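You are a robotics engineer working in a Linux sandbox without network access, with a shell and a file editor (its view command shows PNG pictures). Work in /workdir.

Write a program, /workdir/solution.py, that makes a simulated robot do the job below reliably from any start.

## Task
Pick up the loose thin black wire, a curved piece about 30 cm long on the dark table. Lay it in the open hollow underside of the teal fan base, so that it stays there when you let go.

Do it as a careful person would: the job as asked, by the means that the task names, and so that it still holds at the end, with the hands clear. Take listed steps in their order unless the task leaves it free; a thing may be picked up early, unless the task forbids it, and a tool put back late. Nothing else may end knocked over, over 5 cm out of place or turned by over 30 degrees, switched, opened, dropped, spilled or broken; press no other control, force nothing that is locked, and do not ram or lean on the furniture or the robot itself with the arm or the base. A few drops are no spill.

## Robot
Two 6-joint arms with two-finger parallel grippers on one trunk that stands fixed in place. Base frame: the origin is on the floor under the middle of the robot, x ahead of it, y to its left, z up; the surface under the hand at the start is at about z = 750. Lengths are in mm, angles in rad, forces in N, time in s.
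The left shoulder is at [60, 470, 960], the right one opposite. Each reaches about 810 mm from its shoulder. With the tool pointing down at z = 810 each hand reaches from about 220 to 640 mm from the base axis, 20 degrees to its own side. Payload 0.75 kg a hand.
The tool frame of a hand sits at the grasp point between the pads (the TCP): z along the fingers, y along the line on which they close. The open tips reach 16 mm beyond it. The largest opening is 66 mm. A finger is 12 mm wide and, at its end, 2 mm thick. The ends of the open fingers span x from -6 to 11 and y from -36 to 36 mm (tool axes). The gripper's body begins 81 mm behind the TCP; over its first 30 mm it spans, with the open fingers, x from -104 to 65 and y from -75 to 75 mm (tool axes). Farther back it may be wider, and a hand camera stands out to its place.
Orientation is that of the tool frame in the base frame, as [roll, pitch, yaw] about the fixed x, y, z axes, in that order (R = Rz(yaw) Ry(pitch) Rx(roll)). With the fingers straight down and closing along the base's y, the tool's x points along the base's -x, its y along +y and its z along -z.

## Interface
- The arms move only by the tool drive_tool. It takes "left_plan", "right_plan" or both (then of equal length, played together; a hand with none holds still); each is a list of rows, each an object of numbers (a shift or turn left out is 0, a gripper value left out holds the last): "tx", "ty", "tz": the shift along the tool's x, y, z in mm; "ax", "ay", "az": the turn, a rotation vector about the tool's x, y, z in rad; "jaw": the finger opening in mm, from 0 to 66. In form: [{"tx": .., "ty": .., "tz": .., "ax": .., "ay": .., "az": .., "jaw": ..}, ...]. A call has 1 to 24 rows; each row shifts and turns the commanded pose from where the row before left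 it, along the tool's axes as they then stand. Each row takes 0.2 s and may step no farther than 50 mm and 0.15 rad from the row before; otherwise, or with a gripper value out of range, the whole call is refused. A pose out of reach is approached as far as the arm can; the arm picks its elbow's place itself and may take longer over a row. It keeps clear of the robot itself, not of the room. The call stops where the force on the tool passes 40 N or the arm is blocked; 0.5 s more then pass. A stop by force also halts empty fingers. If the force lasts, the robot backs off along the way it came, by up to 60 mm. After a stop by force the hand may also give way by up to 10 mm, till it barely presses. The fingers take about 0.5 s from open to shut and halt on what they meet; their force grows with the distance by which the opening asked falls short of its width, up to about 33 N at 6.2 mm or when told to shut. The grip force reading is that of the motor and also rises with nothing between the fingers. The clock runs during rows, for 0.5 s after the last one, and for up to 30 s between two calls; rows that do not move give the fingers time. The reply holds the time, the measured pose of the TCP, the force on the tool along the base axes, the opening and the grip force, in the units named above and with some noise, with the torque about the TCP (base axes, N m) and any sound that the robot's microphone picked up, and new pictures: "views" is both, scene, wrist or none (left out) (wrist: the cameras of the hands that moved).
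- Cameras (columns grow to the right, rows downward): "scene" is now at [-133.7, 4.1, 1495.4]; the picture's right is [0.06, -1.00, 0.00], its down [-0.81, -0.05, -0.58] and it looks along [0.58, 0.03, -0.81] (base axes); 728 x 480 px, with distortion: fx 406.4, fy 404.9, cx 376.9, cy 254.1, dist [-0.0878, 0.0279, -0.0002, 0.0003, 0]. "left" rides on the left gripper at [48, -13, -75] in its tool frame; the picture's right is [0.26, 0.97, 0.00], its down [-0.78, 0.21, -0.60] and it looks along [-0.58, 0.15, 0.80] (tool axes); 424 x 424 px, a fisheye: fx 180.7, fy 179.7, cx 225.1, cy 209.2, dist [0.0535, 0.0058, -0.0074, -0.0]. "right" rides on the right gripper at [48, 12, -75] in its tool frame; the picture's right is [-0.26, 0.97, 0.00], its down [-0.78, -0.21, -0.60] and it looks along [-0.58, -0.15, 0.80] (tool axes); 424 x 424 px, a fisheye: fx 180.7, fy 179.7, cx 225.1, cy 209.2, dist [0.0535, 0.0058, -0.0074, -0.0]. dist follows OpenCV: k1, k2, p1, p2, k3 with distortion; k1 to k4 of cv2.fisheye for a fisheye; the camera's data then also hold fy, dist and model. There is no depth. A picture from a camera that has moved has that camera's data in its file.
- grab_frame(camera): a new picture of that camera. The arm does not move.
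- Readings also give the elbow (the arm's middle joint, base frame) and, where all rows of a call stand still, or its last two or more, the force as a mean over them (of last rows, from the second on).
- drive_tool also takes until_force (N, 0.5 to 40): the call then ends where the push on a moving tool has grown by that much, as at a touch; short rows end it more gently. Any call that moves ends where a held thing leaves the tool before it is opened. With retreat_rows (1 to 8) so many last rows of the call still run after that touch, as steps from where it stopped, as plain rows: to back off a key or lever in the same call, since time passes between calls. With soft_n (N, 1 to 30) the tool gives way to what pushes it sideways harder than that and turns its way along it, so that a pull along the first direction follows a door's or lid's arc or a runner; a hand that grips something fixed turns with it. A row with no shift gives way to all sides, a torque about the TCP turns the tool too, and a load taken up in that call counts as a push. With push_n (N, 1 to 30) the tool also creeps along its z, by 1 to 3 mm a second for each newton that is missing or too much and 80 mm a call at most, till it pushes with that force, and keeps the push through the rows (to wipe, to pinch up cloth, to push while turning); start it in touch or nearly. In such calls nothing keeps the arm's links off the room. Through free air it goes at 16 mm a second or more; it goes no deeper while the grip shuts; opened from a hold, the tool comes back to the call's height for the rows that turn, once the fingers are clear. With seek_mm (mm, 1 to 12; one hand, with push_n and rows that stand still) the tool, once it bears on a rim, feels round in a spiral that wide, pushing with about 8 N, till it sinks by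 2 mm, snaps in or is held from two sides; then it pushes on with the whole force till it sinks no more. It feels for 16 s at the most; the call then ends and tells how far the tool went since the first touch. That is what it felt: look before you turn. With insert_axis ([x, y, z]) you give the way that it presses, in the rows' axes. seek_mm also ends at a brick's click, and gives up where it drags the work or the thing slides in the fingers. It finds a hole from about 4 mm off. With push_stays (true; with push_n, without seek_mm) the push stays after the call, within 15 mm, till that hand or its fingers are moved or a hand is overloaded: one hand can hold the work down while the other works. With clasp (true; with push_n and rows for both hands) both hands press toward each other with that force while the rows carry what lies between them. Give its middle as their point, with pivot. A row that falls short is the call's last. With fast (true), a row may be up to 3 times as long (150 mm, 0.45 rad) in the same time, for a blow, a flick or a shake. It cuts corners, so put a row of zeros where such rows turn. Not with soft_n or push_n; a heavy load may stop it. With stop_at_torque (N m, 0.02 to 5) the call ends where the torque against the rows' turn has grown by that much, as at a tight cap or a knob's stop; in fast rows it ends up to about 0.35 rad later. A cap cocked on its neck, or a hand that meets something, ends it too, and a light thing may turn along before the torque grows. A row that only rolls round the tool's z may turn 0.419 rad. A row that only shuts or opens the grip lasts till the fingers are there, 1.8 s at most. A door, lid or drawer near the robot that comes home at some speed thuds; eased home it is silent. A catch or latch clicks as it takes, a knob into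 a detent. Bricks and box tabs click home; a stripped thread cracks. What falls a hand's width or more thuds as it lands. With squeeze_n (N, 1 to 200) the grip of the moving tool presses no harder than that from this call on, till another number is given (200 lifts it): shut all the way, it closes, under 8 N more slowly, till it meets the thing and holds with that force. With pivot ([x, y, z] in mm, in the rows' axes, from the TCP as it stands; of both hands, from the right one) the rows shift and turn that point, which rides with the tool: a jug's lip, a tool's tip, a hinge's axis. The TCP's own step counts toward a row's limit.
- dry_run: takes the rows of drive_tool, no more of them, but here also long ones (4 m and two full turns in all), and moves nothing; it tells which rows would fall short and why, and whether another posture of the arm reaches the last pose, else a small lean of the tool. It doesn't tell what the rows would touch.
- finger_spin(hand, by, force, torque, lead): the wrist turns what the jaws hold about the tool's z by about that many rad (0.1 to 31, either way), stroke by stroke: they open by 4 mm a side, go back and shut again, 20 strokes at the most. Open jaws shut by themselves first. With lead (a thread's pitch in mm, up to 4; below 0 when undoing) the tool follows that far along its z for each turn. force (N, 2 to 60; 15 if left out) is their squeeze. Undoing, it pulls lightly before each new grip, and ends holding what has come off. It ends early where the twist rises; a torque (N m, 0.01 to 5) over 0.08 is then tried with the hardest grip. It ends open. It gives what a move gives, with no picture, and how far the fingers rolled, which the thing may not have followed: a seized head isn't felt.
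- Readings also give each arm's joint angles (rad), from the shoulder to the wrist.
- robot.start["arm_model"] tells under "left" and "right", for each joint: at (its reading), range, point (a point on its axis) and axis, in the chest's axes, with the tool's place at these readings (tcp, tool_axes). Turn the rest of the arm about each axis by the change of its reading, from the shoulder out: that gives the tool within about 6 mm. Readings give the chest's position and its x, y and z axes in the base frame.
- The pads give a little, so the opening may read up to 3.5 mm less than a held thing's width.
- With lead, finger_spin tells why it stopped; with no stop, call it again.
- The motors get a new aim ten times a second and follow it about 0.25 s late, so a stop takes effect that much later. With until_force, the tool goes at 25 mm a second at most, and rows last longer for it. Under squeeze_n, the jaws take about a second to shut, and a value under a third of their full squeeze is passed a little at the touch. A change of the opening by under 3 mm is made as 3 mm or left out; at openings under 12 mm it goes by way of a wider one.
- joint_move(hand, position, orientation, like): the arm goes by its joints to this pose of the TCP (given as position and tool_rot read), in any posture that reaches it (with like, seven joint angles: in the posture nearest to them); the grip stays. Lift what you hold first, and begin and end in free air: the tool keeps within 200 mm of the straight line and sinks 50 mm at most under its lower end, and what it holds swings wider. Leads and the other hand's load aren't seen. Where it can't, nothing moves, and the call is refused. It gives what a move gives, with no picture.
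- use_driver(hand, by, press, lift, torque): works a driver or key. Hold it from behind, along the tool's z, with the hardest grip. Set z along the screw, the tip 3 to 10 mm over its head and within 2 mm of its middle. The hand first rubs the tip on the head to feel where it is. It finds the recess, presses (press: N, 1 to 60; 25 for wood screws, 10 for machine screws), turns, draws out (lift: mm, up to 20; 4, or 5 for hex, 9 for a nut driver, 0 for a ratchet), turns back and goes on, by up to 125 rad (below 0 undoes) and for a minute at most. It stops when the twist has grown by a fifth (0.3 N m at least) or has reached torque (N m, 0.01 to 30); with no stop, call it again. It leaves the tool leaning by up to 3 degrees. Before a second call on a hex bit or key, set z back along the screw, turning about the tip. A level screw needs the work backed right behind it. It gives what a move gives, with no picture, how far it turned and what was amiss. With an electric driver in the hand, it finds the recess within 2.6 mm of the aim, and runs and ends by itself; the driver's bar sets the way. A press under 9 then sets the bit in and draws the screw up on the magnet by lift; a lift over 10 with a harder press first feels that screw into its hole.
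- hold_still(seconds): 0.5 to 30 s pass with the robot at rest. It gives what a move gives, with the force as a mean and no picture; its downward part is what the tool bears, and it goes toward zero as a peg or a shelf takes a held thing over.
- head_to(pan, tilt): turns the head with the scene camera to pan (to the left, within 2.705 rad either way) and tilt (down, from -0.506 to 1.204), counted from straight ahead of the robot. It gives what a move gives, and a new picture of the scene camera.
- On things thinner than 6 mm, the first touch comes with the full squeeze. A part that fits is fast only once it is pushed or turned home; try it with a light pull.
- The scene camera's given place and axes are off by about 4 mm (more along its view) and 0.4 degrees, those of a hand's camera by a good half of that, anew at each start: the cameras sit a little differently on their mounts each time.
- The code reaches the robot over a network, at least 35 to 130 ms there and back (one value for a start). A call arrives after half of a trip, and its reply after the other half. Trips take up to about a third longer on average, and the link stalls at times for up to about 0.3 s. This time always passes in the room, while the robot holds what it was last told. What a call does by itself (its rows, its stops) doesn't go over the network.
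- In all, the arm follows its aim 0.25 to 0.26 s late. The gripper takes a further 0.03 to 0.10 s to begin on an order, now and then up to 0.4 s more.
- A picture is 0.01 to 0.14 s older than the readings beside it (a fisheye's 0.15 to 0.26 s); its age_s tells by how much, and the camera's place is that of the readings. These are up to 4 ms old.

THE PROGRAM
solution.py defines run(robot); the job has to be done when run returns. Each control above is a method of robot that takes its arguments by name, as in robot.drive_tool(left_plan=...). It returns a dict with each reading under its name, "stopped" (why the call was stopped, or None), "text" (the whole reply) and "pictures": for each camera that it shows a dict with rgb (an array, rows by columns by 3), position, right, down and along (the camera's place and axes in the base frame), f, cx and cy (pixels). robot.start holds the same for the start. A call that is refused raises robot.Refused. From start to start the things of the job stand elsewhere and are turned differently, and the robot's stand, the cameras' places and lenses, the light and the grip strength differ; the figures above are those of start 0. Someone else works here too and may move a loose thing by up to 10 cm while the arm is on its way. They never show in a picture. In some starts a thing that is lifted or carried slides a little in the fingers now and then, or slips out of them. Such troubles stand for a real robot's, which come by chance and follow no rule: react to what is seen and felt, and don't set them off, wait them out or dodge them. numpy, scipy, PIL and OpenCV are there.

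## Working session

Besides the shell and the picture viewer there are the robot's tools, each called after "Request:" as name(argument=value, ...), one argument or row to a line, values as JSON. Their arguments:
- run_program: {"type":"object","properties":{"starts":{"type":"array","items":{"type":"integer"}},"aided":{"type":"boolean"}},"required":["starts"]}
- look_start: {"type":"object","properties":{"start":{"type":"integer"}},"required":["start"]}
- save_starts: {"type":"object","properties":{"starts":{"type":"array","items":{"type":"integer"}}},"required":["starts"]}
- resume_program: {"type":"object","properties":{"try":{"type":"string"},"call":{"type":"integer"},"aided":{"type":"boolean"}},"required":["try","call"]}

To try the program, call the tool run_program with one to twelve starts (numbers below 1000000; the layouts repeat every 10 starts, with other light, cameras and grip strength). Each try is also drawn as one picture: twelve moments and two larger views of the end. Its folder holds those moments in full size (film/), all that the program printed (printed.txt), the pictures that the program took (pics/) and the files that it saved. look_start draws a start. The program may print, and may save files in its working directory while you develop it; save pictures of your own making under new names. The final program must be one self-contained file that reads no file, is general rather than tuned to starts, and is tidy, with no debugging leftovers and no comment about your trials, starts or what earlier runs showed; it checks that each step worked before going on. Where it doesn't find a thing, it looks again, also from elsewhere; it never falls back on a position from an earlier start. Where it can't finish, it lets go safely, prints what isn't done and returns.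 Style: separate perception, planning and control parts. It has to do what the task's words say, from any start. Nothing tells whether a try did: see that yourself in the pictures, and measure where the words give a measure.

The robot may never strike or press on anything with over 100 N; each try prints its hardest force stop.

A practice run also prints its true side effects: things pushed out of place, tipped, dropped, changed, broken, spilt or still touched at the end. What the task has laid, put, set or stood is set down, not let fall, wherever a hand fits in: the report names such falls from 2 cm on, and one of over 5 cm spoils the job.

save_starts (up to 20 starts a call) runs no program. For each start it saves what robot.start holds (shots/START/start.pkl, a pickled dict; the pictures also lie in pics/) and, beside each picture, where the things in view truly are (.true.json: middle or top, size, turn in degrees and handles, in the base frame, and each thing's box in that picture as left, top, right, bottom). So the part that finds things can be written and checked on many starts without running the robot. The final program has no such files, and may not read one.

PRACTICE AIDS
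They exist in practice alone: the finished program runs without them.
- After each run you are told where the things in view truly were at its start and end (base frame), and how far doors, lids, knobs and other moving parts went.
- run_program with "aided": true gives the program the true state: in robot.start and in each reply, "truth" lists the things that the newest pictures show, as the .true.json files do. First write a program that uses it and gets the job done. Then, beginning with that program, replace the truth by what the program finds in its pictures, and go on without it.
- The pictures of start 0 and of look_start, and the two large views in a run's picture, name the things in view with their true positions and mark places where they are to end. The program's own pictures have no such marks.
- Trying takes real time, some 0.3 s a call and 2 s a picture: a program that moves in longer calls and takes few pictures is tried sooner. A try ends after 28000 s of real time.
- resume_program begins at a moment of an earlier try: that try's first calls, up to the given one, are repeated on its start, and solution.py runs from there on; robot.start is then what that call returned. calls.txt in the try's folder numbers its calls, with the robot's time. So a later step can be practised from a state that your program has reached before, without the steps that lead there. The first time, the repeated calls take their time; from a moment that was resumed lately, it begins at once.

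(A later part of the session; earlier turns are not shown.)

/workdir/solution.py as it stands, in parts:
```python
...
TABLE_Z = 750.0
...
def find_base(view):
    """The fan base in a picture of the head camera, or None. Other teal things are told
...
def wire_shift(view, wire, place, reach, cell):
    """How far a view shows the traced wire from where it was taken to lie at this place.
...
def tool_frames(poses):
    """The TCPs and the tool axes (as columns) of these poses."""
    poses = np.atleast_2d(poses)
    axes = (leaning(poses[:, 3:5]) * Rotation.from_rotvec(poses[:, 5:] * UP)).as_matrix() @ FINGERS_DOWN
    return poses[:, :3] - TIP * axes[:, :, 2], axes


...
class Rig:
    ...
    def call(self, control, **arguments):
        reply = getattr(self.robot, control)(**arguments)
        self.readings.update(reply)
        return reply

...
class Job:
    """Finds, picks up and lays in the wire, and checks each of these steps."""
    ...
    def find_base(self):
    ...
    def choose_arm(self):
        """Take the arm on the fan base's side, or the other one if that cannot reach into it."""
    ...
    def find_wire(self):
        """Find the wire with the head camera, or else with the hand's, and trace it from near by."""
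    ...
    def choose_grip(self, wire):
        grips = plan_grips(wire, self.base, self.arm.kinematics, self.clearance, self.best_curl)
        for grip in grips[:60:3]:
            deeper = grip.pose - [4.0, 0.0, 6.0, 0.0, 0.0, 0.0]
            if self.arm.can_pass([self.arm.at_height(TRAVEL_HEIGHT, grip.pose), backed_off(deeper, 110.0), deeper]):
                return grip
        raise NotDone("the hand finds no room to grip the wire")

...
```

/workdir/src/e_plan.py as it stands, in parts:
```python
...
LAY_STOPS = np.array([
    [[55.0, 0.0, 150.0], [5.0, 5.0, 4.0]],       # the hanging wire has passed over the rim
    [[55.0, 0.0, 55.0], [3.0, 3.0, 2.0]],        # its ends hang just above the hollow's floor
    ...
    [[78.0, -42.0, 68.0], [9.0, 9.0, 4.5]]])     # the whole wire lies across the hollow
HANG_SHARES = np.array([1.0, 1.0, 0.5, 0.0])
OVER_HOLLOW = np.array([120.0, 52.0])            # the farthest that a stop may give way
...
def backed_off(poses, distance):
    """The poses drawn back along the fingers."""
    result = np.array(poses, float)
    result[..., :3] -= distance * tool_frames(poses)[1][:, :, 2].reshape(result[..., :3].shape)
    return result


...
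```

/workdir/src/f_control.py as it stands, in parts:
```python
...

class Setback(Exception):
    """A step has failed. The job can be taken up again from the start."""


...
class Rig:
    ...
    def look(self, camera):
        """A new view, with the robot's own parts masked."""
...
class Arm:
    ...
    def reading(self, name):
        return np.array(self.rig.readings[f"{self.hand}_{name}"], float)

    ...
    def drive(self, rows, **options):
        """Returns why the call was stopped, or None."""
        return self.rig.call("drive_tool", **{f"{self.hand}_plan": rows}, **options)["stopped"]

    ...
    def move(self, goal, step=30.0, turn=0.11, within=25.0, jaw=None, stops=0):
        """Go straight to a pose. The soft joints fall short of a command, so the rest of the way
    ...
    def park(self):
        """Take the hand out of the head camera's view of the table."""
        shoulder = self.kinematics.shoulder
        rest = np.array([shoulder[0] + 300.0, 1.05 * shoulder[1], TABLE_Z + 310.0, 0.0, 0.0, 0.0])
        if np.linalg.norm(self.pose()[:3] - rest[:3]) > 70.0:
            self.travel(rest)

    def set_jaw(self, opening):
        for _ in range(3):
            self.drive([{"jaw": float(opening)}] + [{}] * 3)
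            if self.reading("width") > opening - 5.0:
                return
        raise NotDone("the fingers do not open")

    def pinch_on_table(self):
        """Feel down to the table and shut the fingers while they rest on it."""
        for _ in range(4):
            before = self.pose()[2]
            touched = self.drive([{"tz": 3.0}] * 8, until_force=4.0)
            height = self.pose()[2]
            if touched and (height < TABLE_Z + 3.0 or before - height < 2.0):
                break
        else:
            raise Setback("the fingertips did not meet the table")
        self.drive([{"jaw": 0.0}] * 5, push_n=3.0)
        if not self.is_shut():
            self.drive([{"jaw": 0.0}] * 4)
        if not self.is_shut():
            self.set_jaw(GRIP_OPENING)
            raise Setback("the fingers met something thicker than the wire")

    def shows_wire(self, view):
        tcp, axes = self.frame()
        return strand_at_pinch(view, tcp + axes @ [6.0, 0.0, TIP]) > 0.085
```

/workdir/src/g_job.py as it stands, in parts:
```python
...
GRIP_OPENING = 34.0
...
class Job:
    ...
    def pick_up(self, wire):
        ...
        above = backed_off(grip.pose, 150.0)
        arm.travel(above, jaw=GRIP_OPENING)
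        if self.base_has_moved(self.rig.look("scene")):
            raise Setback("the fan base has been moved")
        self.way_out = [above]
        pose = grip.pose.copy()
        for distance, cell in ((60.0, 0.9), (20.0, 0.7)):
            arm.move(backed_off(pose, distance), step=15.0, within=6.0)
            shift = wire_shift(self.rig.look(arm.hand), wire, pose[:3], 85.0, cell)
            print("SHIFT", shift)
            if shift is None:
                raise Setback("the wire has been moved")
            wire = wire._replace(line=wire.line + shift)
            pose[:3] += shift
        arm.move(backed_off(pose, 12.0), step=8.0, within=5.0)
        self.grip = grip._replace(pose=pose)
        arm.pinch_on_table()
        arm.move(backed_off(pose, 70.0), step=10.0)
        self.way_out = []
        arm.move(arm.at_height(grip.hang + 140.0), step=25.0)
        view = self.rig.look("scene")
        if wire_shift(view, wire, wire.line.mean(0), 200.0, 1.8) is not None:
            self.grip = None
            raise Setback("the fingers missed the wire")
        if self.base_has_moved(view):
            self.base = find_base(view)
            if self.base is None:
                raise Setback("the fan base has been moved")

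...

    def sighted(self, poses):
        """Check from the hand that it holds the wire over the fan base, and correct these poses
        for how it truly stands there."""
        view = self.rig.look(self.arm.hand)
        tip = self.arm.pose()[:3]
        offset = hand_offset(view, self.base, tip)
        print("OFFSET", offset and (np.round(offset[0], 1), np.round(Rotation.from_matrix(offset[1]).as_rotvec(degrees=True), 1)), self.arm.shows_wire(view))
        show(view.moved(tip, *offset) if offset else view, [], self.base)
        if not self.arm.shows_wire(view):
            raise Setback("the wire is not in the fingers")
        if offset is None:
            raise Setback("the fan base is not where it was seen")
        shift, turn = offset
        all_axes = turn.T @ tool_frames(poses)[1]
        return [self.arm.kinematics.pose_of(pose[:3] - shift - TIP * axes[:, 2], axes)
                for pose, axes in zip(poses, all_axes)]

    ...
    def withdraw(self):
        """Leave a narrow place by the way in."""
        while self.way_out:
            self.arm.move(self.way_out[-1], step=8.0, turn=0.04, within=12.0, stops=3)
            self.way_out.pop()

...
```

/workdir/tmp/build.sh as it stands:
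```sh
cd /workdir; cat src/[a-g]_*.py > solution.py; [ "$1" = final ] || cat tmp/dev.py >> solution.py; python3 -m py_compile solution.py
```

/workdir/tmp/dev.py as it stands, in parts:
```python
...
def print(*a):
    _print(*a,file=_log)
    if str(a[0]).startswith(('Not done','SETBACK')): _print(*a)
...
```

Request:
run_program(
  starts=[11,12],
  aided=true,
)

```text
start 11: the program ran to its end; ended at 217 s after 156 calls; force stops 0; side effects: none; picture: runs/015_start11/film.png
truly, at the start (base frame, mm): black wire middle [300.0, 183.0, 751.0]; fan base middle [535.0, 103.0, 785.0], turned 172.0 degrees; speed switch middle [449.0, 119.0, 789.0], turned 172.0 degrees
truly, at the end (base frame, mm): black wire middle [300.0, 183.0, 751.0]; fan base middle [535.0, 103.0, 785.0], turned 172.0 degrees; speed switch middle [449.0, 119.0, 789.0], turned 172.0 degrees
direct 1.3 ['2.10/0.1', '2.10/0.1', '2.10/0.1', '2.10/0.1', '2.10/0.1', '2.10/0.1'] [(2.1, 0.0), (2.1, 0.0), (2.1, 0.2), (2.1, 0.0)]
1.25 ['0.00/25.8', '0.00/26.1', '0.00/25.8'] 
1.21 ['0.00/26.0', '0.00/25.9', '0.00/25.5'] 
via 6 ['2.10/0.1', '1.90/0.1', '1.10/0.1', '0.60/0.1', '0.60/0.0', '1.70/0.1'] 
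twice ['1.30/0.1', '0.80/0.0', '1.50/0.1'] 
1.4 then 1.3 ['1.30/0.1', '0.60/0.1', '0.90/0.1']

start 12: the program ran to its end; ended at 220 s after 156 calls; force stops 0; side effects: none; picture: runs/015_start12/film.png
truly, at the start (base frame, mm): black wire middle [300.0, 233.0, 751.0]; fan base middle [474.0, 188.0, 785.0], turned -176.0 degrees; speed switch middle [387.0, 186.0, 789.0], turned -176.0 degrees; yellow screwdriver middle [624.0, -418.0, 758.0], turned -51.0 degrees; capacitor middle [669.0, -442.0, 761.0], turned -14.0 degrees; pliers middle [371.0, 642.0, 758.0], turned 0.0 degrees; capacitor lead middle [728.0, -436.0, 755.0]
truly, at the end (base frame, mm): black wire middle [300.0, 233.0, 751.0]; fan base middle [474.0, 188.0, 785.0], turned -176.0 degrees; speed switch middle [387.0, 186.0, 789.0], turned -176.0 degrees; yellow screwdriver middle [624.0, -418.0, 758.0], turned -51.0 degrees; capacitor middle [669.0, -442.0, 761.0], turned -14.0 degrees; pliers middle [371.0, 642.0, 758.0], turned 0.0 degrees; capacitor lead middle [728.0, -436.0, 755.0]
direct 1.3 ['1.90/0.1', '1.90/0.1', '1.90/0.1', '1.90/0.1', '1.90/0.0', '1.90/0.1'] [(1.9, 0.1), (1.9, 0.1), (1.9, 0.1), (1.9, 0.1)]
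1.25 ['0.00/20.5', '0.00/20.2', '0.00/20.3'] 
1.21 ['0.00/20.4', '0.00/20.3', '0.00/20.4'] 
via 6 ['0.40/0.1', '0.40/0.1', '1.50/0.1', '1.90/0.1', '1.90/0.0', '1.10/0.0'] 
twice ['0.40/0.0', '1.10/0.1', '1.90/0.1'] 
1.4 then 1.3 ['1.90/0.1', '1.90/0.0', '1.90/0.1']
```

```bash
cd /workdir; cp -r src tmp/src_v2; python3 - <<'EOF'
import re
s=open('src/f_control.py').read()
a=s.index('        self.drive([{"jaw": 0.0}] * 5, push_n=3.0)'); b=s.index('    def shows_wire')
s=s[:a]+'''        self.drive([{"jaw": 12.0}] * 6, push_n=3.0)
        for _ in range(6):
            self.drive([{"jaw": PINCH_OPENING}] * 5, push_n=3.0)
            if self.reading("width") < PINCH_OPENING + 0.45:
                return
        raise Setback("the fingers do not close on the wire")

    def squeeze(self):
        """The mean force of the grip. It is next to nothing when the pinch is empty."""
        forces = [self.reading("grip_force")]
        for _ in range(2):
            self.drive([{}])
            forces.append(self.reading("grip_force"))
        return np.mean(forces)

'''+s[b:]
s=s.replace('''class Setback(Exception):''','''PINCH_OPENING = 1.35         # a full squeeze would press the wire into a pad, where it stays stuck


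class Setback(Exception):''')
open('src/f_control.py','w').write(s)
s=open('src/e_plan.py').read()
a=s.index('    [[55.0, 0.0, 150.0]'); b=s.index('HANG_SHARES =')
s=s[:a]+'''    [[68.0, 0.0, 150.0], [5.0, 5.0, 4.0]],       # the hanging wire has passed over the rim
    [[68.0, 0.0, 55.0], [3.0, 3.0, 2.0]],        # its ends hang just above the hollow's floor
    [[66.0, -4.0, 66.0], [6.0, 6.0, 4.0]],       # they have settled behind the switch
    [[62.0, -8.0, 66.0], [9.0, 9.0, 4.5]]])      # the whole wire lies across the hollow
'''+s[b:]
open('src/e_plan.py','w').write(s)
s=open('src/g_job.py').read()
s=s.replace('''        arm.move(backed_off(pose, 70.0), step=10.0)
        self.way_out = []
''','''        arm.move(backed_off(pose, 35.0), step=7.0)
        squeeze = arm.squeeze()
        print("SQUEEZE", arm.reading("width"), squeeze)
        if squeeze < 0.5:
            self.grip = None
            arm.move(backed_off(pose, 12.0), step=8.0, within=5.0)
            arm.set_jaw(GRIP_OPENING)
            raise Setback("the pinch is empty or too weak")
        self.way_out = []
        arm.move(backed_off(pose, 70.0), step=10.0)
''')
a=s.index('        self.rig.look(arm.hand)\n        arm.set_jaw(16.0)'); b=s.index('    def sighted')
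s=s[:a]+'''        self.rig.look(arm.hand)
        print("SQUEEZE", arm.reading("width"), arm.squeeze())
        arm.set_jaw(16.0)
        self.grip = None
        self.rig.look(arm.hand)
        self.way_out = way[4:-1]
        self.withdraw()
        arm.set_jaw(66.0)
        self.rig.look(arm.hand)
        self.way_out = way[1:4]
        self.withdraw()
        self.rig.look(arm.hand)
        arm.move(way[0], stops=2)
        arm.park()
        self.rig.look("scene")

'''+s[b:]
open('src/g_job.py','w').write(s)
EOF
sh tmp/build.sh
cat > tmp/summ.py <<'EOF'
import sys,re,glob,numpy as np
for d in sorted(glob.glob(f'/workdir/runs/{sys.argv[1]}_start*'),key=lambda d:int(d.split('start')[-1])):
    try: L=open(d+'/log.txt').read().split('\n')
    except FileNotFoundError: continue
    T=[l for l in L if l.startswith('TRUE')]
    out=d.split('/')[-1]
    g=[l for l in L if l.startswith('GRIP')]
    if g: out+=' hang %.0f'%float(re.findall(r'float64\(([-\d.]+)',g[-1])[0])
    out+=' sq '+' '.join('%s/%.1f'%(l.split()[1],float(l.split()[2])) for l in L if l.startswith('SQUEEZE'))
    out+=' pinches %d'%sum(1 for l in L if ' n=5 ' in l and re.search(r'w=[0-3]\.',l) and float(l.split('[')[1].split(',')[2])<756)
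    if T:
        m=re.search(r'local (\[.*?\]) (\[\[.*\]\]) ([-\d.]+)',T[-1]); c,cs,top=eval(m[1]),np.array(eval(m[2])),float(m[3])
        Z=cs[:,0]*.695+(cs[:,2]-35)*.719
        out+=f' mean {c} d={np.linalg.norm(np.array(c)-[60,0,46]):.0f} top {top:.0f} maxZ {Z.max():.0f} minZ {Z.min():.0f} umax {cs[:,0].max()} v {cs[:,1].min()}..{cs[:,1].max()}'
    print(out)
    for l in L:
        if l.startswith(('SETBACK','Not done','CHECK')) or ('STOP' in l and 'as much as was asked' not in l) or 'thud' in l: print('     ',l[:200])
EOF
```

```text
(no output)
```

Request:
run_program(
  starts=[60,61,62,63,64,65,66,67,68,69],
  aided=true,
)

```text
start 60: the program ran to its end; ended at 373 s after 227 calls; force stops 0; side effects: none; picture: runs/016_start60/film.png
truly, at the start (base frame, mm): black wire middle [250.0, 233.0, 751.0]; fan base middle [562.0, 151.0, 785.0], turned -7.0 degrees; yellow screwdriver middle [574.0, -418.0, 758.0], turned -51.0 degrees; capacitor middle [619.0, -442.0, 761.0], turned -14.0 degrees; guard nut middle [703.0, -525.0, 757.0], turned -90.0 degrees; bottom plate middle [721.0, -642.0, 798.0], turned -83.0 degrees; rear guard middle [704.0, -687.0, 815.0], turned -90.0 degrees
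truly, at the end (base frame, mm): black wire middle [238.0, 295.0, 760.0]; fan base middle [562.0, 151.0, 785.0], turned -7.0 degrees; plate screw middle [559.0, -149.0, 752.0], turned 171.0 degrees; plate screw middle [562.0, -140.0, 752.0], turned -55.0 degrees; yellow screwdriver middle [574.0, -418.0, 758.0], turned -51.0 degrees; plate screw middle [572.0, -131.0, 752.0], turned -75.0 degrees; plate screw middle [589.0, -155.0, 752.0], turned -130.0 degrees; short cover screw middle [597.0, -154.0, 752.0], turned 54.0 degrees; front cover middle [628.0, -94.0, 765.0], turned -74.0 degrees; capacitor middle [619.0, -442.0, 761.0], turned -14.0 degrees; swing knob middle [616.0, -185.0, 758.0], turned -95.0 degrees; guard nut middle [703.0, -525.0, 757.0], turned -90.0 degrees; wing bolt middle [690.0, -184.0, 755.0], turned -16.0 degrees; bottom plate middle [721.0, -642.0, 798.0], turned -83.0 degrees; rear guard middle [704.0, -687.0, 815.0], turned -90.0 degrees; tilt joint middle [724.0, -133.0, 762.0], turned 89.0 degrees
truly, parts that move: medium key slides from 0 (shut) to 6 (open) mm: -0 at the start, -0 to -0 on the way, -0 at the end; off key slides from 0 (shut) to 6 (open) mm: -0 at the start, -0 to -0 on the way, -0 at the end; low key slides from 0 (shut) to 6 (open) mm: -0 at the start, -0 to -0 on the way, -0 at the end
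SETBACK the fingers do not close on the wire
SETBACK the hand cannot reach into the hollow
Not done: the wire does not lie in the fan base, because the wire is not to be seen on the table.

start 61: the program ran to its end; ended at 309 s after 192 calls; force stops 0; side effects: none; picture: runs/016_start61/film.png
truly, at the start (base frame, mm): black wire middle [300.0, 183.0, 751.0]; fan base middle [535.0, 103.0, 785.0], turned 172.0 degrees; speed switch middle [449.0, 119.0, 789.0], turned 172.0 degrees
truly, at the end (base frame, mm): black wire middle [271.0, 218.0, 753.0]; fan base middle [535.0, 103.0, 785.0], turned 172.0 degrees; speed switch middle [449.0, 119.0, 789.0], turned 172.0 degrees; pliers middle [371.0, 592.0, 758.0], turned 0.0 degrees; yellow screwdriver middle [624.0, -468.0, 758.0], turned -51.0 degrees; insulating tape middle [540.0, 560.0, 759.0], turned -90.0 degrees; capacitor middle [669.0, -492.0, 761.0], turned -14.0 degrees
SETBACK the fingers do not close on the wire
SETBACK the pinch is empty or too weak
SETBACK the wire has been moved
SETBACK the pinch is empty or too weak
SETBACK the fingers do not close on the wire
Not done: the wire does not lie in the fan base, because the fingers do not close on the wire.

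start 62: the program ran to its end; ended at 361 s after 231 calls; force stops 0; side effects: none; picture: runs/016_start62/film.png
truly, at the start (base frame, mm): black wire middle [300.0, 233.0, 751.0]; fan base middle [474.0, 188.0, 785.0], turned -176.0 degrees; yellow screwdriver middle [624.0, -418.0, 758.0], turned -51.0 degrees; capacitor middle [669.0, -442.0, 761.0], turned -14.0 degrees; pliers middle [371.0, 642.0, 758.0], turned 0.0 degrees
truly, at the end (base frame, mm): black wire middle [255.0, 239.0, 755.0]; fan base middle [474.0, 188.0, 785.0], turned -176.0 degrees; yellow screwdriver middle [624.0, -418.0, 758.0], turned -51.0 degrees; pliers middle [371.0, 642.0, 758.0], turned 0.0 degrees; insulating tape middle [540.0, 610.0, 759.0], turned -90.0 degrees; capacitor middle [669.0, -442.0, 761.0], turned -14.0 degrees; speed switch middle [387.0, 186.0, 789.0], turned -176.0 degrees
truly, parts that move: medium key slides from 0 (shut) to 6 (open) mm: -0 at the start, -0 to -0 on the way, -0 at the end; high key slides from 0 (shut) to 6 (open) mm: -0 at the start, -0 to -0 on the way, -0 at the end; low key slides from 0 (shut) to 6 (open) mm: -0 at the start, -0 to -0 on the way, -0 at the end; off key slides from 0 (shut) to 6 (open) mm: -0 at the start, -0 to -0 on the way, -0 at the end
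SETBACK the fingers do not close on the wire
SETBACK the pinch is empty or too weak

start 63: the program ran to its end; ended at 92 s after 61 calls; force stops 0; side effects: none; picture: runs/016_start63/film.png
truly, at the start (base frame, mm): black wire middle [300.0, 183.0, 751.0]; fan base middle [547.0, 140.0, 785.0], turned -176.0 degrees; speed switch middle [460.0, 138.0, 789.0], turned -176.0 degrees
truly, at the end (base frame, mm): black wire middle [478.0, 112.0, 794.0]; fan base middle [547.0, 140.0, 785.0], turned -176.0 degrees; pliers middle [371.0, 592.0, 758.0], turned 0.0 degrees; insulating tape middle [540.0, 560.0, 759.0], turned -90.0 degrees; yellow screwdriver middle [624.0, -468.0, 758.0], turned -51.0 degrees; paint brush middle [610.0, 655.0, 757.0], turned 7.0 degrees; capacitor middle [669.0, -492.0, 761.0], turned -14.0 degrees
truly, parts that move: medium key slides from 0 (shut) to 6 (open) mm: -0 at the start, -0 to -0 on the way, -0 at the end; high key slides from 0 (shut) to 6 (open) mm: -0 at the start, -0 to -0 on the way, -0 at the end; low key slides from 0 (shut) to 6 (open) mm: -0 at the start, -0 to -0 on the way, -0 at the end; off key slides from 0 (shut) to 6 (open) mm: -0 at the start, -0 to -0 on the way, -0 at the end

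start 64: the program ran to its end; ended at 144 s after 91 calls; force stops 0; side effects: none; picture: runs/016_start64/film.png
truly, at the start (base frame, mm): black wire middle [250.0, 233.0, 751.0]; fan base middle [544.0, 145.0, 785.0], turned -11.0 degrees; yellow screwdriver middle [574.0, -418.0, 758.0], turned -51.0 degrees; capacitor middle [619.0, -442.0, 761.0], turned -14.0 degrees; guard nut middle [703.0, -525.0, 757.0], turned -90.0 degrees; bottom plate middle [721.0, -642.0, 798.0], turned -83.0 degrees; rear guard middle [704.0, -687.0, 815.0], turned -90.0 degrees; pliers middle [321.0, 642.0, 758.0], turned 0.0 degrees; swing knob middle [616.0, -185.0, 758.0], turned -95.0 degrees
truly, at the end (base frame, mm): black wire middle [209.0, 261.0, 753.0]; fan base middle [544.0, 145.0, 785.0], turned -11.0 degrees; plate screw middle [559.0, -149.0, 752.0], turned 171.0 degrees; plate screw middle [562.0, -140.0, 752.0], turned -55.0 degrees; yellow screwdriver middle [574.0, -418.0, 758.0], turned -51.0 degrees; plate screw middle [572.0, -131.0, 752.0], turned -75.0 degrees; plate screw middle [589.0, -155.0, 752.0], turned -130.0 degrees; short cover screw middle [597.0, -154.0, 752.0], turned 54.0 degrees; front cover middle [628.0, -94.0, 765.0], turned -74.0 degrees; high key middle [609.0, 99.0, 770.0], slid to -0.0 (shut 0.0, open 6.0); capacitor middle [619.0, -442.0, 761.0], turned -14.0 degrees; swing knob middle [616.0, -185.0, 758.0], turned -95.0 degrees; speed switch middle [628.0, 123.0, 789.0], turned -11.0 degrees; guard nut middle [703.0, -525.0, 757.0], turned -90.0 degrees; wing bolt middle [690.0, -184.0, 755.0], turned -16.0 degrees; bottom plate middle [721.0, -642.0, 798.0], turned -83.0 degrees
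truly, parts that move: low key slides from 0 (shut) to 6 (open) mm: -0 at the start, -0 to -0 on the way, -0 at the end; off key slides from 0 (shut) to 6 (open) mm: -0 at the start, -0 to -0 on the way, -0 at the end; medium key slides from 0 (shut) to 6 (open) mm: -0 at the start, -0 to -0 on the way, -0 at the end; high key slides from 0 (shut) to 6 (open) mm: -0 at the start, -0 to -0 on the way, -0 at the end
SETBACK the wire is not in the fingers
Not done: the wire does not lie in the fan base, because the wire is not to be seen on the table.

start 65: the program ran to its end; ended at 134 s after 91 calls; force stops 0; side effects: none; picture: runs/016_start65/film.png
truly, at the start (base frame, mm): black wire middle [250.0, 233.0, 751.0]; fan base middle [481.0, 188.0, 785.0], turned 166.0 degrees; yellow screwdriver middle [574.0, -418.0, 758.0], turned -51.0 degrees; speed switch middle [397.0, 212.0, 789.0], turned 166.0 degrees; capacitor middle [619.0, -442.0, 761.0], turned -14.0 degrees; insulating tape middle [490.0, 610.0, 759.0], turned -90.0 degrees; pliers middle [321.0, 642.0, 758.0], turned 0.0 degrees; guard nut middle [703.0, -525.0, 757.0], turned -90.0 degrees; bottom plate middle [721.0, -642.0, 798.0], turned -83.0 degrees; rear guard middle [704.0, -687.0, 815.0], turned -90.0 degrees
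truly, at the end (base frame, mm): black wire middle [409.0, 187.0, 797.0]; fan base middle [481.0, 188.0, 785.0], turned 166.0 degrees; yellow screwdriver middle [574.0, -418.0, 758.0], turned -51.0 degrees; pliers middle [321.0, 642.0, 758.0], turned 0.0 degrees; capacitor middle [619.0, -442.0, 761.0], turned -14.0 degrees; insulating tape middle [490.0, 610.0, 759.0], turned -90.0 degrees; speed switch middle [397.0, 212.0, 789.0], turned 166.0 degrees; guard nut middle [703.0, -525.0, 757.0], turned -90.0 degrees; paint brush middle [560.0, 705.0, 757.0], turned 7.0 degrees; bottom plate middle [721.0, -642.0, 798.0], turned -83.0 degrees; rear guard middle [704.0, -687.0, 815.0], turned -90.0 degrees; swing knob middle [616.0, -185.0, 758.0], turned -95.0 degrees
truly, parts that move: high key slides from 0 (shut) to 6 (open) mm: -0 at the start, -0 to -0 on the way, -0 at the end; low key slides from 0 (shut) to 6 (open) mm: -0 at the start, -0 to -0 on the way, -0 at the end; medium key slides from 0 (shut) to 6 (open) mm: -0 at the start, -0 to -0 on the way, -0 at the end
SETBACK the pinch is empty or too weak

start 66: the program ran to its end; ended at 192 s after 128 calls; force stops 0; side effects: none; picture: runs/016_start66/film.png
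truly, at the start (base frame, mm): black wire middle [250.0, 183.0, 751.0]; fan base middle [476.0, 138.0, 785.0], turned -7.0 degrees; yellow screwdriver middle [574.0, -468.0, 758.0], turned -51.0 degrees; capacitor middle [619.0, -492.0, 761.0], turned -14.0 degrees; pliers middle [321.0, 592.0, 758.0], turned 0.0 degrees; swing knob middle [616.0, -235.0, 758.0], turned -95.0 degrees; insulating tape middle [490.0, 560.0, 759.0], turned -90.0 degrees; guard nut middle [703.0, -575.0, 757.0], turned -90.0 degrees; crank wheel middle [729.0, -312.0, 785.0], turned to 0.0 degrees (shut 0.0, open 360.0); motor shaft middle [770.0, -464.0, 789.0], turned to -0.1 degrees (shut 0.0, open 360.0)
truly, at the end (base frame, mm): black wire middle [575.0, 130.0, 788.0]; fan base middle [476.0, 138.0, 785.0], turned -7.0 degrees; yellow screwdriver middle [574.0, -468.0, 758.0], turned -51.0 degrees; pliers middle [321.0, 592.0, 758.0], turned 0.0 degrees; insulating tape middle [490.0, 560.0, 759.0], turned -90.0 degrees; capacitor middle [619.0, -492.0, 761.0], turned -14.0 degrees; capacitor lead middle [678.0, -486.0, 755.0]; capacitor lead middle [679.0, -504.0, 755.0]; paint brush middle [560.0, 655.0, 757.0], turned 7.0 degrees; white motor lead middle [700.0, -384.0, 762.0]; yellow motor lead middle [698.0, -383.0, 758.0]; swing knob middle [616.0, -235.0, 758.0], turned -95.0 degrees; guard nut middle [703.0, -575.0, 757.0], turned -90.0 degrees; crank wheel middle [729.0, -312.0, 785.0], turned to 0.0 degrees (shut 0.0, open 360.0); motor shaft middle [770.0, -464.0, 789.0], turned to -0.1 degrees (shut 0.0, open 360.0)
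truly, parts that move: crank wheel turns from 0 (shut) to 360 (open) degrees: 0 at the start, 0 to 0 on the way, 0 at the end; motor shaft turns from 0 (shut) to 360 (open) degrees: -0.1 at the start, -0.1 to -0.1 on the way, -0.1 at the end; high key slides from 0 (shut) to 6 (open) mm: -0 at the start, -0 to -0 on the way, -0 at the end; off key slides from 0 (shut) to 6 (open) mm: -0 at the start, -0 to -0 on the way, -0 at the end; low key slides from 0 (shut) to 6 (open) mm: -0 at the start, -0 to -0 on the way, -0 at the end; medium key slides from 0 (shut) to 6 (open) mm: -0 at the start, -0 to -0 on the way, -0 at the end
SETBACK the left arm was stopped (stopped in row 4 (left hand): the held thing left the tool; the commanded pose is now the measured one)

start 67: the program ran to its end; ended at 179 s after 120 calls; force stops 1, the hardest at 45 N; side effects: none; picture: runs/016_start67/film.png
truly, at the start (base frame, mm): black wire middle [250.0, 183.0, 751.0]; fan base middle [428.0, 46.0, 785.0], turned 83.0 degrees; speed switch middle [442.0, 132.0, 789.0], turned 83.0 degrees
truly, at the end (base frame, mm): black wire middle [452.0, 96.0, 799.0]; fan base middle [428.0, 46.0, 785.0], turned 83.0 degrees; pliers middle [321.0, 592.0, 758.0], turned 0.0 degrees; insulating tape middle [490.0, 560.0, 759.0], turned -90.0 degrees; yellow screwdriver middle [574.0, -468.0, 758.0], turned -51.0 degrees; capacitor middle [619.0, -492.0, 761.0], turned -14.0 degrees; paint brush middle [560.0, 655.0, 757.0], turned 7.0 degrees
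truly, parts that move: medium key slides from 0 (shut) to 6 (open) mm: -0 at the start, -0 to -0 on the way, -0 at the end; high key slides from 0 (shut) to 6 (open) mm: -0 at the start, -0 to -0 on the way, -0 at the end; off key slides from 0 (shut) to 6 (open) mm: -0 at the start, -0 to -0 on the way, -0 at the end
SETBACK the fingers do not close on the wire

start 68: the program ran to its end; ended at 263 s after 161 calls; force stops 0; side effects: none; picture: runs/016_start68/film.png
truly, at the start (base frame, mm): black wire middle [250.0, 283.0, 751.0]; fan base middle [473.0, 180.0, 785.0], turned -89.0 degrees; yellow screwdriver middle [574.0, -368.0, 758.0], turned -51.0 degrees; capacitor middle [619.0, -392.0, 761.0], turned -14.0 degrees; guard nut middle [703.0, -475.0, 757.0], turned -90.0 degrees; rear guard middle [704.0, -637.0, 815.0], turned -90.0 degrees; bottom plate middle [721.0, -592.0, 798.0], turned -83.0 degrees; front guard middle [704.0, -637.0, 786.0], turned -90.0 degrees
truly, at the end (base frame, mm): black wire middle [457.0, 134.0, 793.0]; fan base middle [473.0, 180.0, 785.0], turned -89.0 degrees; yellow screwdriver middle [574.0, -368.0, 758.0], turned -51.0 degrees; capacitor middle [619.0, -392.0, 761.0], turned -14.0 degrees; pliers middle [321.0, 692.0, 758.0], turned 0.0 degrees; insulating tape middle [490.0, 660.0, 759.0], turned -90.0 degrees; guard nut middle [703.0, -475.0, 757.0], turned -90.0 degrees; rear guard middle [704.0, -637.0, 815.0], turned -90.0 degrees; bottom plate middle [721.0, -592.0, 798.0], turned -83.0 degrees; front guard middle [704.0, -637.0, 786.0], turned -90.0 degrees
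truly, parts that move: high key slides from 0 (shut) to 6 (open) mm: -0 at the start, -0 to -0 on the way, -0 at the end; medium key slides from 0 (shut) to 6 (open) mm: -0 at the start, -0 to -0 on the way, -0 at the end; low key slides from 0 (shut) to 6 (open) mm: -0 at the start, -0 to -0 on the way, -0 at the end; off key slides from 0 (shut) to 6 (open) mm: -0 at the start, -0 to -0 on the way, -0 at the end; crank wheel turns from 0 (shut) to 360 (open) degrees: 0 at the start, 0 to 0 on the way, 0 at the end
SETBACK the fingers do not close on the wire
SETBACK the fingers do not close on the wire
SETBACK the fingers do not close on the wire

start 69: the program ran to its end; ended at 147 s after 90 calls; force stops 0; side effects: none; picture: runs/016_start69/film.png
truly, at the start (base frame, mm): black wire middle [250.0, 283.0, 751.0]; fan base middle [516.0, 193.0, 785.0], turned 3.0 degrees; pliers middle [321.0, 692.0, 758.0], turned 0.0 degrees; front cover middle [628.0, -44.0, 765.0], turned -74.0 degrees; swing knob middle [616.0, -135.0, 758.0], turned -95.0 degrees; insulating tape middle [490.0, 660.0, 759.0], turned -90.0 degrees
truly, at the end (base frame, mm): black wire middle [587.0, 175.0, 793.0]; fan base middle [516.0, 193.0, 785.0], turned 3.0 degrees; pliers middle [321.0, 692.0, 758.0], turned 0.0 degrees; insulating tape middle [490.0, 660.0, 759.0], turned -90.0 degrees; yellow screwdriver middle [574.0, -368.0, 758.0], turned -51.0 degrees; capacitor middle [619.0, -392.0, 761.0], turned -14.0 degrees
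truly, parts that move: low key slides from 0 (shut) to 6 (open) mm: -0 at the start, -0 to -0 on the way, -0 at the end; off key slides from 0 (shut) to 6 (open) mm: -0 at the start, -0 to -0 on the way, -0 at the end; medium key slides from 0 (shut) to 6 (open) mm: -0 at the start, -0 to -0 on the way, -0 at the end; high key slides from 0 (shut) to 6 (open) mm: -0 at the start, -0 to -0 on the way, -0 at the end; crank wheel turns from 0 (shut) to 360 (open) degrees: 0 at the start, 0 to 0 on the way, 0 at the end
SETBACK the fingers do not close on the wire
```

```bash
cd /workdir; python3 tmp/summ.py 016
```

```text
016_start60 hang 204 sq 1.2/2.7 pinches 7 mean [-339, 103, 10] d=414 top 29 maxZ -216 minZ -292 umax -275 v 76..158
      SETBACK the fingers do not close on the wire
      SETBACK the hand cannot reach into the hollow
      Not done: the wire does not lie in the fan base, because the wire is not to be seen on the table.
016_start61 hang 189 sq 0.3/0.1 1.6/0.1 pinches 14 mean [278, -72, 3] d=234 top 15 maxZ 196 minZ 142 umax 318 v -121..-39
      SETBACK the fingers do not close on the wire
      SETBACK the pinch is empty or too weak
      SETBACK the wire has been moved
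      SETBACK the pinch is empty or too weak
      SETBACK the fingers do not close on the wire
      Not done: the wire does not lie in the fan base, because the fingers do not close on the wire.
016_start62 hang 192 sq 2.1/0.1 2.4/11.1 0.7/0.0 pinches 10 mean [215, -66, 5] d=173 top 21 maxZ 149 minZ 94 umax 246 v -71..-47
      SETBACK the fingers do not close on the wire
        t=171.1 l n=5 [274.67, 196.81, 749.6, -0.0, 0.01, 0.38] F=[1.0, -1.5, 2.8] w=1.8 g=0.1 STOP stopped in row 1 (left hand): the held thing left the tool; the commanded pose is now the measured one 
      SETBACK the pinch is empty or too weak
        t=305.4 l n=5 [271.9, 209.9, 749.1, 0.0, 0.0, -0.8] F=[-1.2, 0.3, -0.4] w=2.4 g=1.7 STOP stopped in row 2 (left hand): the held thing left the tool; the commanded pose is now the measured one 
016_start63 hang 171 sq 1.5/1.9 1.5/2.0 pinches 1 mean [71, 23, 44] d=26 top 65 maxZ 68 minZ 46 umax 94 v -30..65
016_start64 hang 194 sq 1.5/0.8 pinches 1 mean [-351, 50, 3] d=416 top 15 maxZ -234 minZ -289 umax -302 v 27..77
      SETBACK the wire is not in the fingers
      Not done: the wire does not lie in the fan base, because the wire is not to be seen on the table.
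016_start65 hang 206 sq 1.9/0.1 1.6/0.6 1.6/0.8 pinches 5 mean [70, 18, 47] d=21 top 73 maxZ 71 minZ 48 umax 79 v -58..53
      SETBACK the pinch is empty or too weak
016_start66 hang 243 sq 1.7/2.1 1.7/2.1 pinches 2 mean [99, 4, 38] d=40 top 54 maxZ 83 minZ 54 umax 121 v -29..28
        t=32.0 l n=6 [251.71, 226.22, 759.5, 0.01, -0.01, 0.98] F=[2.9, -4.2, 0.5] w=1.4 g=2.8 STOP stopped in row 4 (left hand): the held thing left the tool; the commanded pose is now the measured one 
      SETBACK the left arm was stopped (stopped in row 4 (left hand): the held thing left the tool; the commanded pose is now the measured one)
        t=138.9 l n=5 [253.7, 206.38, 749.3, 0.01, -0.01, 0.41] F=[2.0, -2.9, 0.9] w=1.7 g=2.0 STOP stopped in row 2 (left hand): the held thing left the tool; the commanded pose is now the measured one 
016_start67 hang 248 sq 2.0/8.9 1.4/2.3 pinches 9 mean [53, -18, 49] d=20 top 75 maxZ 51 minZ -4 umax 83 v -72..43
        t=34.2 l n=5 [272.54, 277.1, 751.6, 0.0, -0.01, 1.02] F=[-0.4, -0.7, 0.0] w=7.7 g=0.0 STOP stopped in row 1 (left hand): the force on the tool passed its limit at 45 N (the readings are from after t
      SETBACK the fingers do not close on the wire
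        t=115.1 l n=5 [260.57, 266.72, 751.5, -0.0, 0.0, -2.93] F=[-3.4, 3.4, 0.3] w=2.0 g=0.0 STOP stopped in row 1 (left hand): the held thing left the tool; the commanded pose is now the measured one 
016_start68 hang 216 sq 1.4/2.0 1.4/2.1 pinches 19 mean [46, -17, 43] d=22 top 74 maxZ 50 minZ -40 umax 80 v -71..49
      SETBACK the fingers do not close on the wire
      SETBACK the fingers do not close on the wire
      SETBACK the fingers do not close on the wire
016_start69 hang 188 sq 1.3/2.1 1.3/2.3 pinches 7 mean [70, -22, 43] d=24 top 69 maxZ 56 minZ 48 umax 72 v -59..44
      SETBACK the fingers do not close on the wire
```

```bash
cd /workdir; for s in 61 67 69; do echo == $s; awk '/as much as was asked/{c=10} c>0{print; c--}' runs/016_start$s/log.txt | grep -v TRUE | sed 's/STOP stopped.*asked.*/TOUCH/' | cut -c1-135 | head -24; done; echo == 64;  grep -v "^WIRES" runs/016_start64/log.txt | sed 's/base.*//' | awk '/as much as was asked/{c=22} c>0{print; c--}' | cut -c1-170
```

```text
== 61
  t=30.3 l n=8 [277.15, 198.37, 750.8, 0.0, -0.01, -2.18] F=[-2.2, 1.8, 0.5] w=34.1 g=0.3 TOUCH
  t=32.2 l n=6 [277.68, 198.61, 750.6, 0.0, -0.01, -2.18] F=[-5.4, 7.3, 14.4] w=12.7 g=1.4  
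  t=34.0 l n=5 [276.02, 199.7, 750.4, 0.01, -0.02, -2.18] F=[-6.6, 6.3, 7.7] w=1.9 g=1.0  
  t=35.6 l n=5 [276.35, 199.48, 750.4, 0.01, -0.02, -2.18] F=[-7.0, 8.9, 8.7] w=2.5 g=1.8  
  t=37.1 l n=5 [276.45, 199.38, 750.3, 0.01, -0.02, -2.18] F=[-3.7, 5.0, 9.7] w=2.5 g=2.5  
  t=38.7 l n=5 [276.55, 199.38, 750.3, 0.01, -0.02, -2.18] F=[-6.0, 4.6, 9.0] w=2.5 g=2.4  
  t=40.3 l n=5 [276.55, 199.38, 750.3, 0.01, -0.02, -2.18] F=[-5.2, 5.3, 11.7] w=2.8 g=2.5  
  t=41.9 l n=5 [276.55, 199.38, 750.5, 0.01, -0.02, -2.18] F=[-5.9, 5.9, 10.0] w=2.8 g=2.9  
SETBACK the fingers do not close on the wire
  t=46.2 l n=19 [274.98, 201.51, 888.0, 0.01, -0.01, -2.18] F=[-1.8, 0.3, -9.3] w=1.6 g=0.0  
  t=98.5 l n=8 [265.26, 201.79, 751.1, 0.0, 0.0, -0.43] F=[-1.2, 2.3, -0.3] w=33.8 g=0.0 TOUCH
  t=100.4 l n=6 [264.05, 202.29, 750.6, 0.0, -0.01, -0.43] F=[-4.6, 6.5, 16.8] w=12.1 g=0.7  
  t=102.2 l n=5 [264.11, 203.84, 750.5, 0.01, -0.01, -0.43] F=[-3.0, 5.3, 4.2] w=0.3 g=0.1  
  t=103.8 l n=5 [263.1, 203.61, 774.4, 0.01, -0.01, -0.43] F=[-2.0, 2.0, -11.5] w=0.3 g=0.1  
  t=104.5 l n=1 [263.2, 203.51, 775.0, 0.01, -0.01, -0.43] F=[-1.2, 0.7, -10.7] w=0.3 g=0.1  
  t=105.3 l n=1 [263.4, 203.31, 775.2, 0.01, -0.01, -0.43] F=[-1.3, 1.4, -9.2] w=0.3 g=0.1  
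SQUEEZE 0.3 0.10000000000000002
  t=106.3 l n=2 [269.99, 198.1, 772.1, -0.01, 0.01, -0.43] F=[-6.4, 7.3, 5.4] w=0.3 g=0.1  
  t=107.3 l n=2 [270.8, 198.21, 764.6, -0.01, 0.01, -0.43] F=[1.5, -0.9, 6.5] w=0.3 g=0.0  
  t=108.0 l n=1 [268.15, 201.11, 762.2, -0.0, 0.01, -0.43] F=[1.4, -1.8, 4.7] w=0.3 g=0.0  
  t=214.2 l n=8 [246.43, 236.54, 750.8, -0.0, 0.0, -3.14] F=[-1.8, 2.1, 0.9] w=34.1 g=0.3 TOUCH
  t=216.1 l n=6 [246.68, 235.54, 750.4, -0.01, 0.0, -3.14] F=[-3.3, 3.8, 12.9] w=11.8 g=0.1  
  t=217.9 l n=5 [246.78, 233.91, 750.6, -0.01, 0.01, -3.14] F=[-6.3, 4.5, 12.3] w=1.6 g=0.1  
  t=219.5 l n=5 [242.76, 242.63, 773.81, 0.01, -0.02, -3.14] F=[-1.0, 0.6, -9.5] w=1.6 g=0.1  
== 67
  t=31.2 l n=8 [273.77, 276.46, 751.9, 0.0, -0.0, 1.02] F=[-2.0, 2.4, -0.1] w=33.8 g=0.1 TOUCH
  t=33.4 l n=6 [274.52, 276.02, 751.4, -0.0, -0.0, 1.02] F=[-6.2, 5.2, 13.0] w=12.4 g=1.4  
  t=34.2 l n=5 [272.54, 277.1, 751.6, 0.0, -0.01, 1.02] F=[-0.4, -0.7, 0.0] w=7.7 g=0.0 STOP stopped in row 1 (left hand): the force on
  t=36.1 l n=5 [269.58, 279.17, 751.4, 0.01, -0.02, 1.02] F=[-3.9, 1.4, 14.3] w=2.5 g=5.3  
  t=37.7 l n=5 [269.58, 279.17, 751.4, 0.01, -0.02, 1.02] F=[-3.1, 1.2, 14.7] w=2.5 g=4.9  
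  t=39.2 l n=5 [269.61, 279.15, 751.4, 0.01, -0.02, 1.02] F=[-4.3, 2.7, 17.0] w=2.5 g=4.8  
  t=40.8 l n=5 [269.61, 279.15, 751.4, 0.01, -0.02, 1.02] F=[-4.3, 3.4, 16.8] w=2.5 g=5.1  
  t=42.3 l n=5 [269.61, 279.15, 751.4, 0.01, -0.02, 1.02] F=[-5.4, 3.7, 16.7] w=2.5 g=5.1  
SETBACK the fingers do not close on the wire
  t=46.7 l n=19 [264.67, 282.97, 888.9, 0.01, -0.01, 1.02] F=[1.6, 0.4, -10.2] w=1.4 g=1.9  
  t=111.9 l n=8 [260.2, 266.01, 751.3, -0.01, 0.01, -2.94] F=[-1.3, 1.6, -0.3] w=33.8 g=0.1 TOUCH
  t=113.8 l n=6 [260.94, 265.69, 751.1, -0.01, 0.01, -2.93] F=[-2.4, 4.1, 14.7] w=12.4 g=2.1  
  t=115.1 l n=5 [260.57, 266.72, 751.5, -0.0, 0.0, -2.93] F=[-3.4, 3.4, 0.3] w=2.0 g=0.0 STOP stopped in row 1 (left hand): the held th
  t=116.7 l n=5 [262.47, 265.01, 751.2, -0.01, 0.01, -2.93] F=[-6.3, 5.1, 15.7] w=1.8 g=0.5  
  t=118.2 l n=5 [262.44, 265.01, 751.2, -0.01, 0.01, -2.93] F=[-5.2, 4.1, 11.2] w=1.8 g=0.5  
  t=120.2 l n=5 [261.81, 266.85, 751.3, -0.01, 0.01, -2.93] F=[0.3, 0.2, 2.7] w=0.0 g=30.9  
  t=122.4 l n=5 [256.67, 268.46, 778.2, 0.01, -0.02, -2.94] F=[1.6, -0.4, -8.2] w=2.0 g=0.0  
  t=123.7 l n=1 [256.67, 268.32, 778.4, 0.01, -0.01, -2.94] F=[3.1, -2.0, -9.5] w=0.0 g=26.4  
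  t=124.9 l n=1 [256.77, 268.22, 778.6, 0.01, -0.01, -2.94] F=[3.9, -3.0, -2.7] w=2.0 g=0.2  
SQUEEZE 2.0 8.866666666666665
== 69
  t=32.8 l n=8 [244.89, 308.86, 750.1, 0.0, 0.0, -2.4] F=[3.1, -3.7, 1.8] w=33.3 g=0.1 TOUCH
  t=34.8 l n=6 [244.79, 309.06, 750.0, 0.0, 0.0, -2.4] F=[-2.0, 1.9, 16.9] w=11.7 g=0.1  
  t=36.8 l n=5 [245.77, 308.08, 750.0, -0.0, 0.01, -2.4] F=[2.5, -3.2, 8.5] w=1.8 g=0.0  
  t=38.3 l n=5 [245.81, 308.08, 749.9, -0.01, 0.01, -2.4] F=[1.1, -1.9, 13.5] w=1.8 g=0.0  
  t=39.9 l n=5 [245.81, 308.08, 749.9, -0.01, 0.01, -2.4] F=[0.7, -1.0, 13.0] w=1.8 g=0.0  
  t=41.5 l n=5 [245.81, 308.08, 750.0, -0.01, 0.01, -2.4] F=[1.4, -1.6, 12.7] w=1.8 g=0.1  
  t=43.1 l n=5 [245.81, 308.08, 750.0, -0.01, 0.01, -2.4] F=[1.3, -1.9, 9.9] w=1.8 g=0.0  
  t=44.7 l n=5 [245.81, 308.08, 750.0, -0.01, 0.01, -2.4] F=[2.3, -1.6, 8.5] w=1.8 g=0.1  
SETBACK the fingers do not close on the wire
  t=49.1 l n=19 [244.02, 311.26, 890.11, 0.03, -0.02, -2.4] F=[2.2, -1.1, -9.7] w=2.1 g=0.0  
  t=93.9 l n=8 [239.78, 317.26, 750.4, 0.01, -0.01, -2.32] F=[-0.3, -0.8, 1.9] w=33.3 g=0.1 TOUCH
  t=95.9 l n=6 [241.41, 315.73, 750.2, -0.0, -0.0, -2.32] F=[-0.7, 0.7, 11.0] w=12.2 g=0.0  
  t=97.7 l n=5 [241.74, 315.55, 750.0, -0.0, -0.0, -2.32] F=[-1.8, 1.4, 7.3] w=1.3 g=2.2  
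  t=99.5 l n=6 [235.67, 321.42, 776.91, 0.03, -0.02, -2.33] F=[-1.3, -0.4, -12.8] w=1.3 g=2.6  
  t=100.3 l n=1 [235.97, 321.22, 777.11, 0.03, -0.02, -2.33] F=[-0.9, -0.9, -11.8] w=1.3 g=1.9  
  t=101.1 l n=1 [236.17, 320.52, 777.41, 0.03, -0.02, -2.33] F=[0.0, -1.4, -12.0] w=1.3 g=1.8  
SQUEEZE 1.3 2.1
  t=102.7 l n=5 [241.06, 317.62, 818.6, 0.0, -0.0, -2.33] F=[-0.2, -1.4, -12.9] w=1.3 g=2.5  
  t=105.5 l n=11 [238.2, 316.71, 1078.0, -0.01, 0.01, -2.33] F=[0.4, 1.6, -7.8] w=1.3 g=2.0  
== 64
  t=25.5 l n=8 [237.94, 239.14, 749.73, 0.13, 0.15, 0.87] F=[-1.3, 2.5, 1.7] w=33.6 g=0.0 STOP stopped in row 6 (left hand): the force on the tool changed by as much as w
  t=27.7 l n=6 [239.36, 237.88, 749.42, 0.12, 0.16, 0.87] F=[-2.0, 7.6, 17.8] w=10.6 g=0.0  
  t=29.6 l n=5 [240.82, 236.41, 749.24, 0.12, 0.17, 0.87] F=[-1.3, 5.4, 12.1] w=1.4 g=1.2  
  t=31.6 l n=6 [235.21, 247.52, 775.02, 0.15, 0.13, 0.86] F=[0.4, -2.5, -10.0] w=1.5 g=1.1  
  t=32.3 l n=1 [234.36, 248.17, 775.02, 0.15, 0.13, 0.87] F=[-2.1, -0.4, -9.2] w=1.5 g=0.8  
  t=33.1 l n=1 [234.56, 248.07, 775.12, 0.15, 0.13, 0.87] F=[-1.1, 0.1, -8.9] w=1.5 g=0.6  
SQUEEZE 1.5 0.8333333333333334
  t=34.6 l n=5 [244.63, 251.08, 815.33, 0.14, 0.15, 0.87] F=[-2.3, 0.9, -11.7] w=1.5 g=0.9  
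  t=37.5 l n=11 [243.2, 252.05, 1082.83, 0.14, 0.15, 0.87] F=[0.6, -0.7, -9.4] w=1.5 g=0.8  
TRUE look 7 scene [245.0, 258.0, 1007.0] local [-315, 54, 257] [[-296, 84, 197], [-308, 79, 273], [-330, 39, 239], [-289, 13, 173]] 333.0 
PLAN [ 5.4357e+02  1.4114e+02 -2.0000e-01] [ 17.    0.  183.3]
  t=44.8 l n=19 [643.48, 309.39, 1107.49, -0.49, 0.48, 0.2] F=[-26.0, 2.5, -11.6] w=1.5 g=1.1  
  t=47.2 l n=9 [616.24, 128.18, 1077.34, -0.71, 0.59, -0.1] F=[16.8, -7.2, 4.2] w=1.5 g=0.8  
TRUE look 8 left [633.0, 125.0, 995.0] local [91, -3, 245] [[100, -53, 161], [100, 9, 270], [75, -1, 317], [100, -53, 161]] 325.0 
OFFSET (array([-2.1,  6. , -7.9]), array([0.6, 1.1, 0.4])) True
  t=49.1 l n=6 [610.96, 121.82, 1028.64, -0.61, 0.57, -0.07] F=[-4.4, 2.0, 1.2] w=1.5 g=0.7  
  t=50.1 l n=2 [609.26, 120.61, 1002.18, -0.55, 0.55, -0.08] F=[-20.1, 9.8, -5.2] w=1.5 g=0.4  
TRUE look 9 left [622.0, 124.0, 919.0] local [81, -6, 169] [[95, -1, 113], [72, 0, 163], [91, -44, 81], [91, -44, 81]] 250.0 
OFFSET (array([ 2.1,  0.9, -6.7]), array([0.8, 1.3, 0.4])) False
SETBACK the wire is not in the fingers
  t=51.7 l n=4 [609.21, 120.56, 1093.28, -0.55, 0.55, -0.08] F=[-24.6, 11.9, -11.7] w=1.5 g=0.9  
  t=55.8 l n=18 [243.96, 236.04, 1090.99, 0.12, 0.15, 0.87] F=[10.7, -8.4, 6.5] w=1.5 g=1.8  
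```

```bash
cd /workdir; cat > tmp/exp3.py <<'EOF'

def run(robot):
    job=Job(robot); job.find_base(); job.choose_arm(); arm=job.arm; rig=job.rig
    wire=job.find_wire()
    def top():
        r=rig.call('grab_frame',camera=arm.hand)
        t=[t for t in r.get('truth') or [] if t['name']=='black wire']
        return t[0]['top_z']-750 if t else None
    grip=job.choose_grip(wire)
    pose=grip.pose.copy()
    arm.move(backed_off(pose,130.),jaw=30.)
    arm.move(backed_off(pose, 60), step=15.0, within=6.0)
    wg=lambda: f"{float(arm.reading('width'))}/{float(arm.reading('grip_force'))}"
    for name in '1234'*3:
        try:
            arm.move(backed_off(pose, 20), step=15.0, within=4.0,jaw=30.)
            shift = wire_shift(rig.look(arm.hand), wire, pose[:3], 85.0, 0.7)
            if shift is not None:
                wire = wire._replace(line=wire.line + shift); pose[:3] += shift
            arm.move(backed_off(pose, 12.0), step=8.0, within=4.0,jaw=18. if name=='3' else None)
            for _ in range(4):
                before = arm.pose()[2]
                touched = arm.drive([{"tz": 3.0}] * 8, until_force=4.0)
                height = arm.pose()[2]
                if touched and (height < TABLE_Z + 3.0 or before - height < 2.0): break
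            off=((arm.pose()-pose)[:3]@tool_frames(pose)[1][0])[1]
            st=[]
            if name in '24': st.append(arm.drive([{"jaw": 10.0}] * 6, push_n=3.0))
            if name=='4': st.append(arm.drive([{"tz": -1.0}]))
            st.append(arm.drive([{"jaw": 1.35}] * 4))
            a=wg(); F=arm.reading('ft_force')[2]
            st.append(arm.drive([{"tz": -5.0}] * 5))
            b=wg(); h1=top()
            arm.drive([{"tz": 4.0}] * 4)
            arm.set_jaw(30.0)
            print('EXP',name,f'off {off:.1f}',a,F,b,'held' if h1>7 else 'MISS',h1,[s[18:50] for s in st if s],'noshift' if shift is None else '')
        except (Setback,NotDone) as e:
            print('EXP',name,'setback',e)
EOF
sh tmp/build.sh; cat tmp/exp3.py >> solution.py
```

```text
(no output)
```

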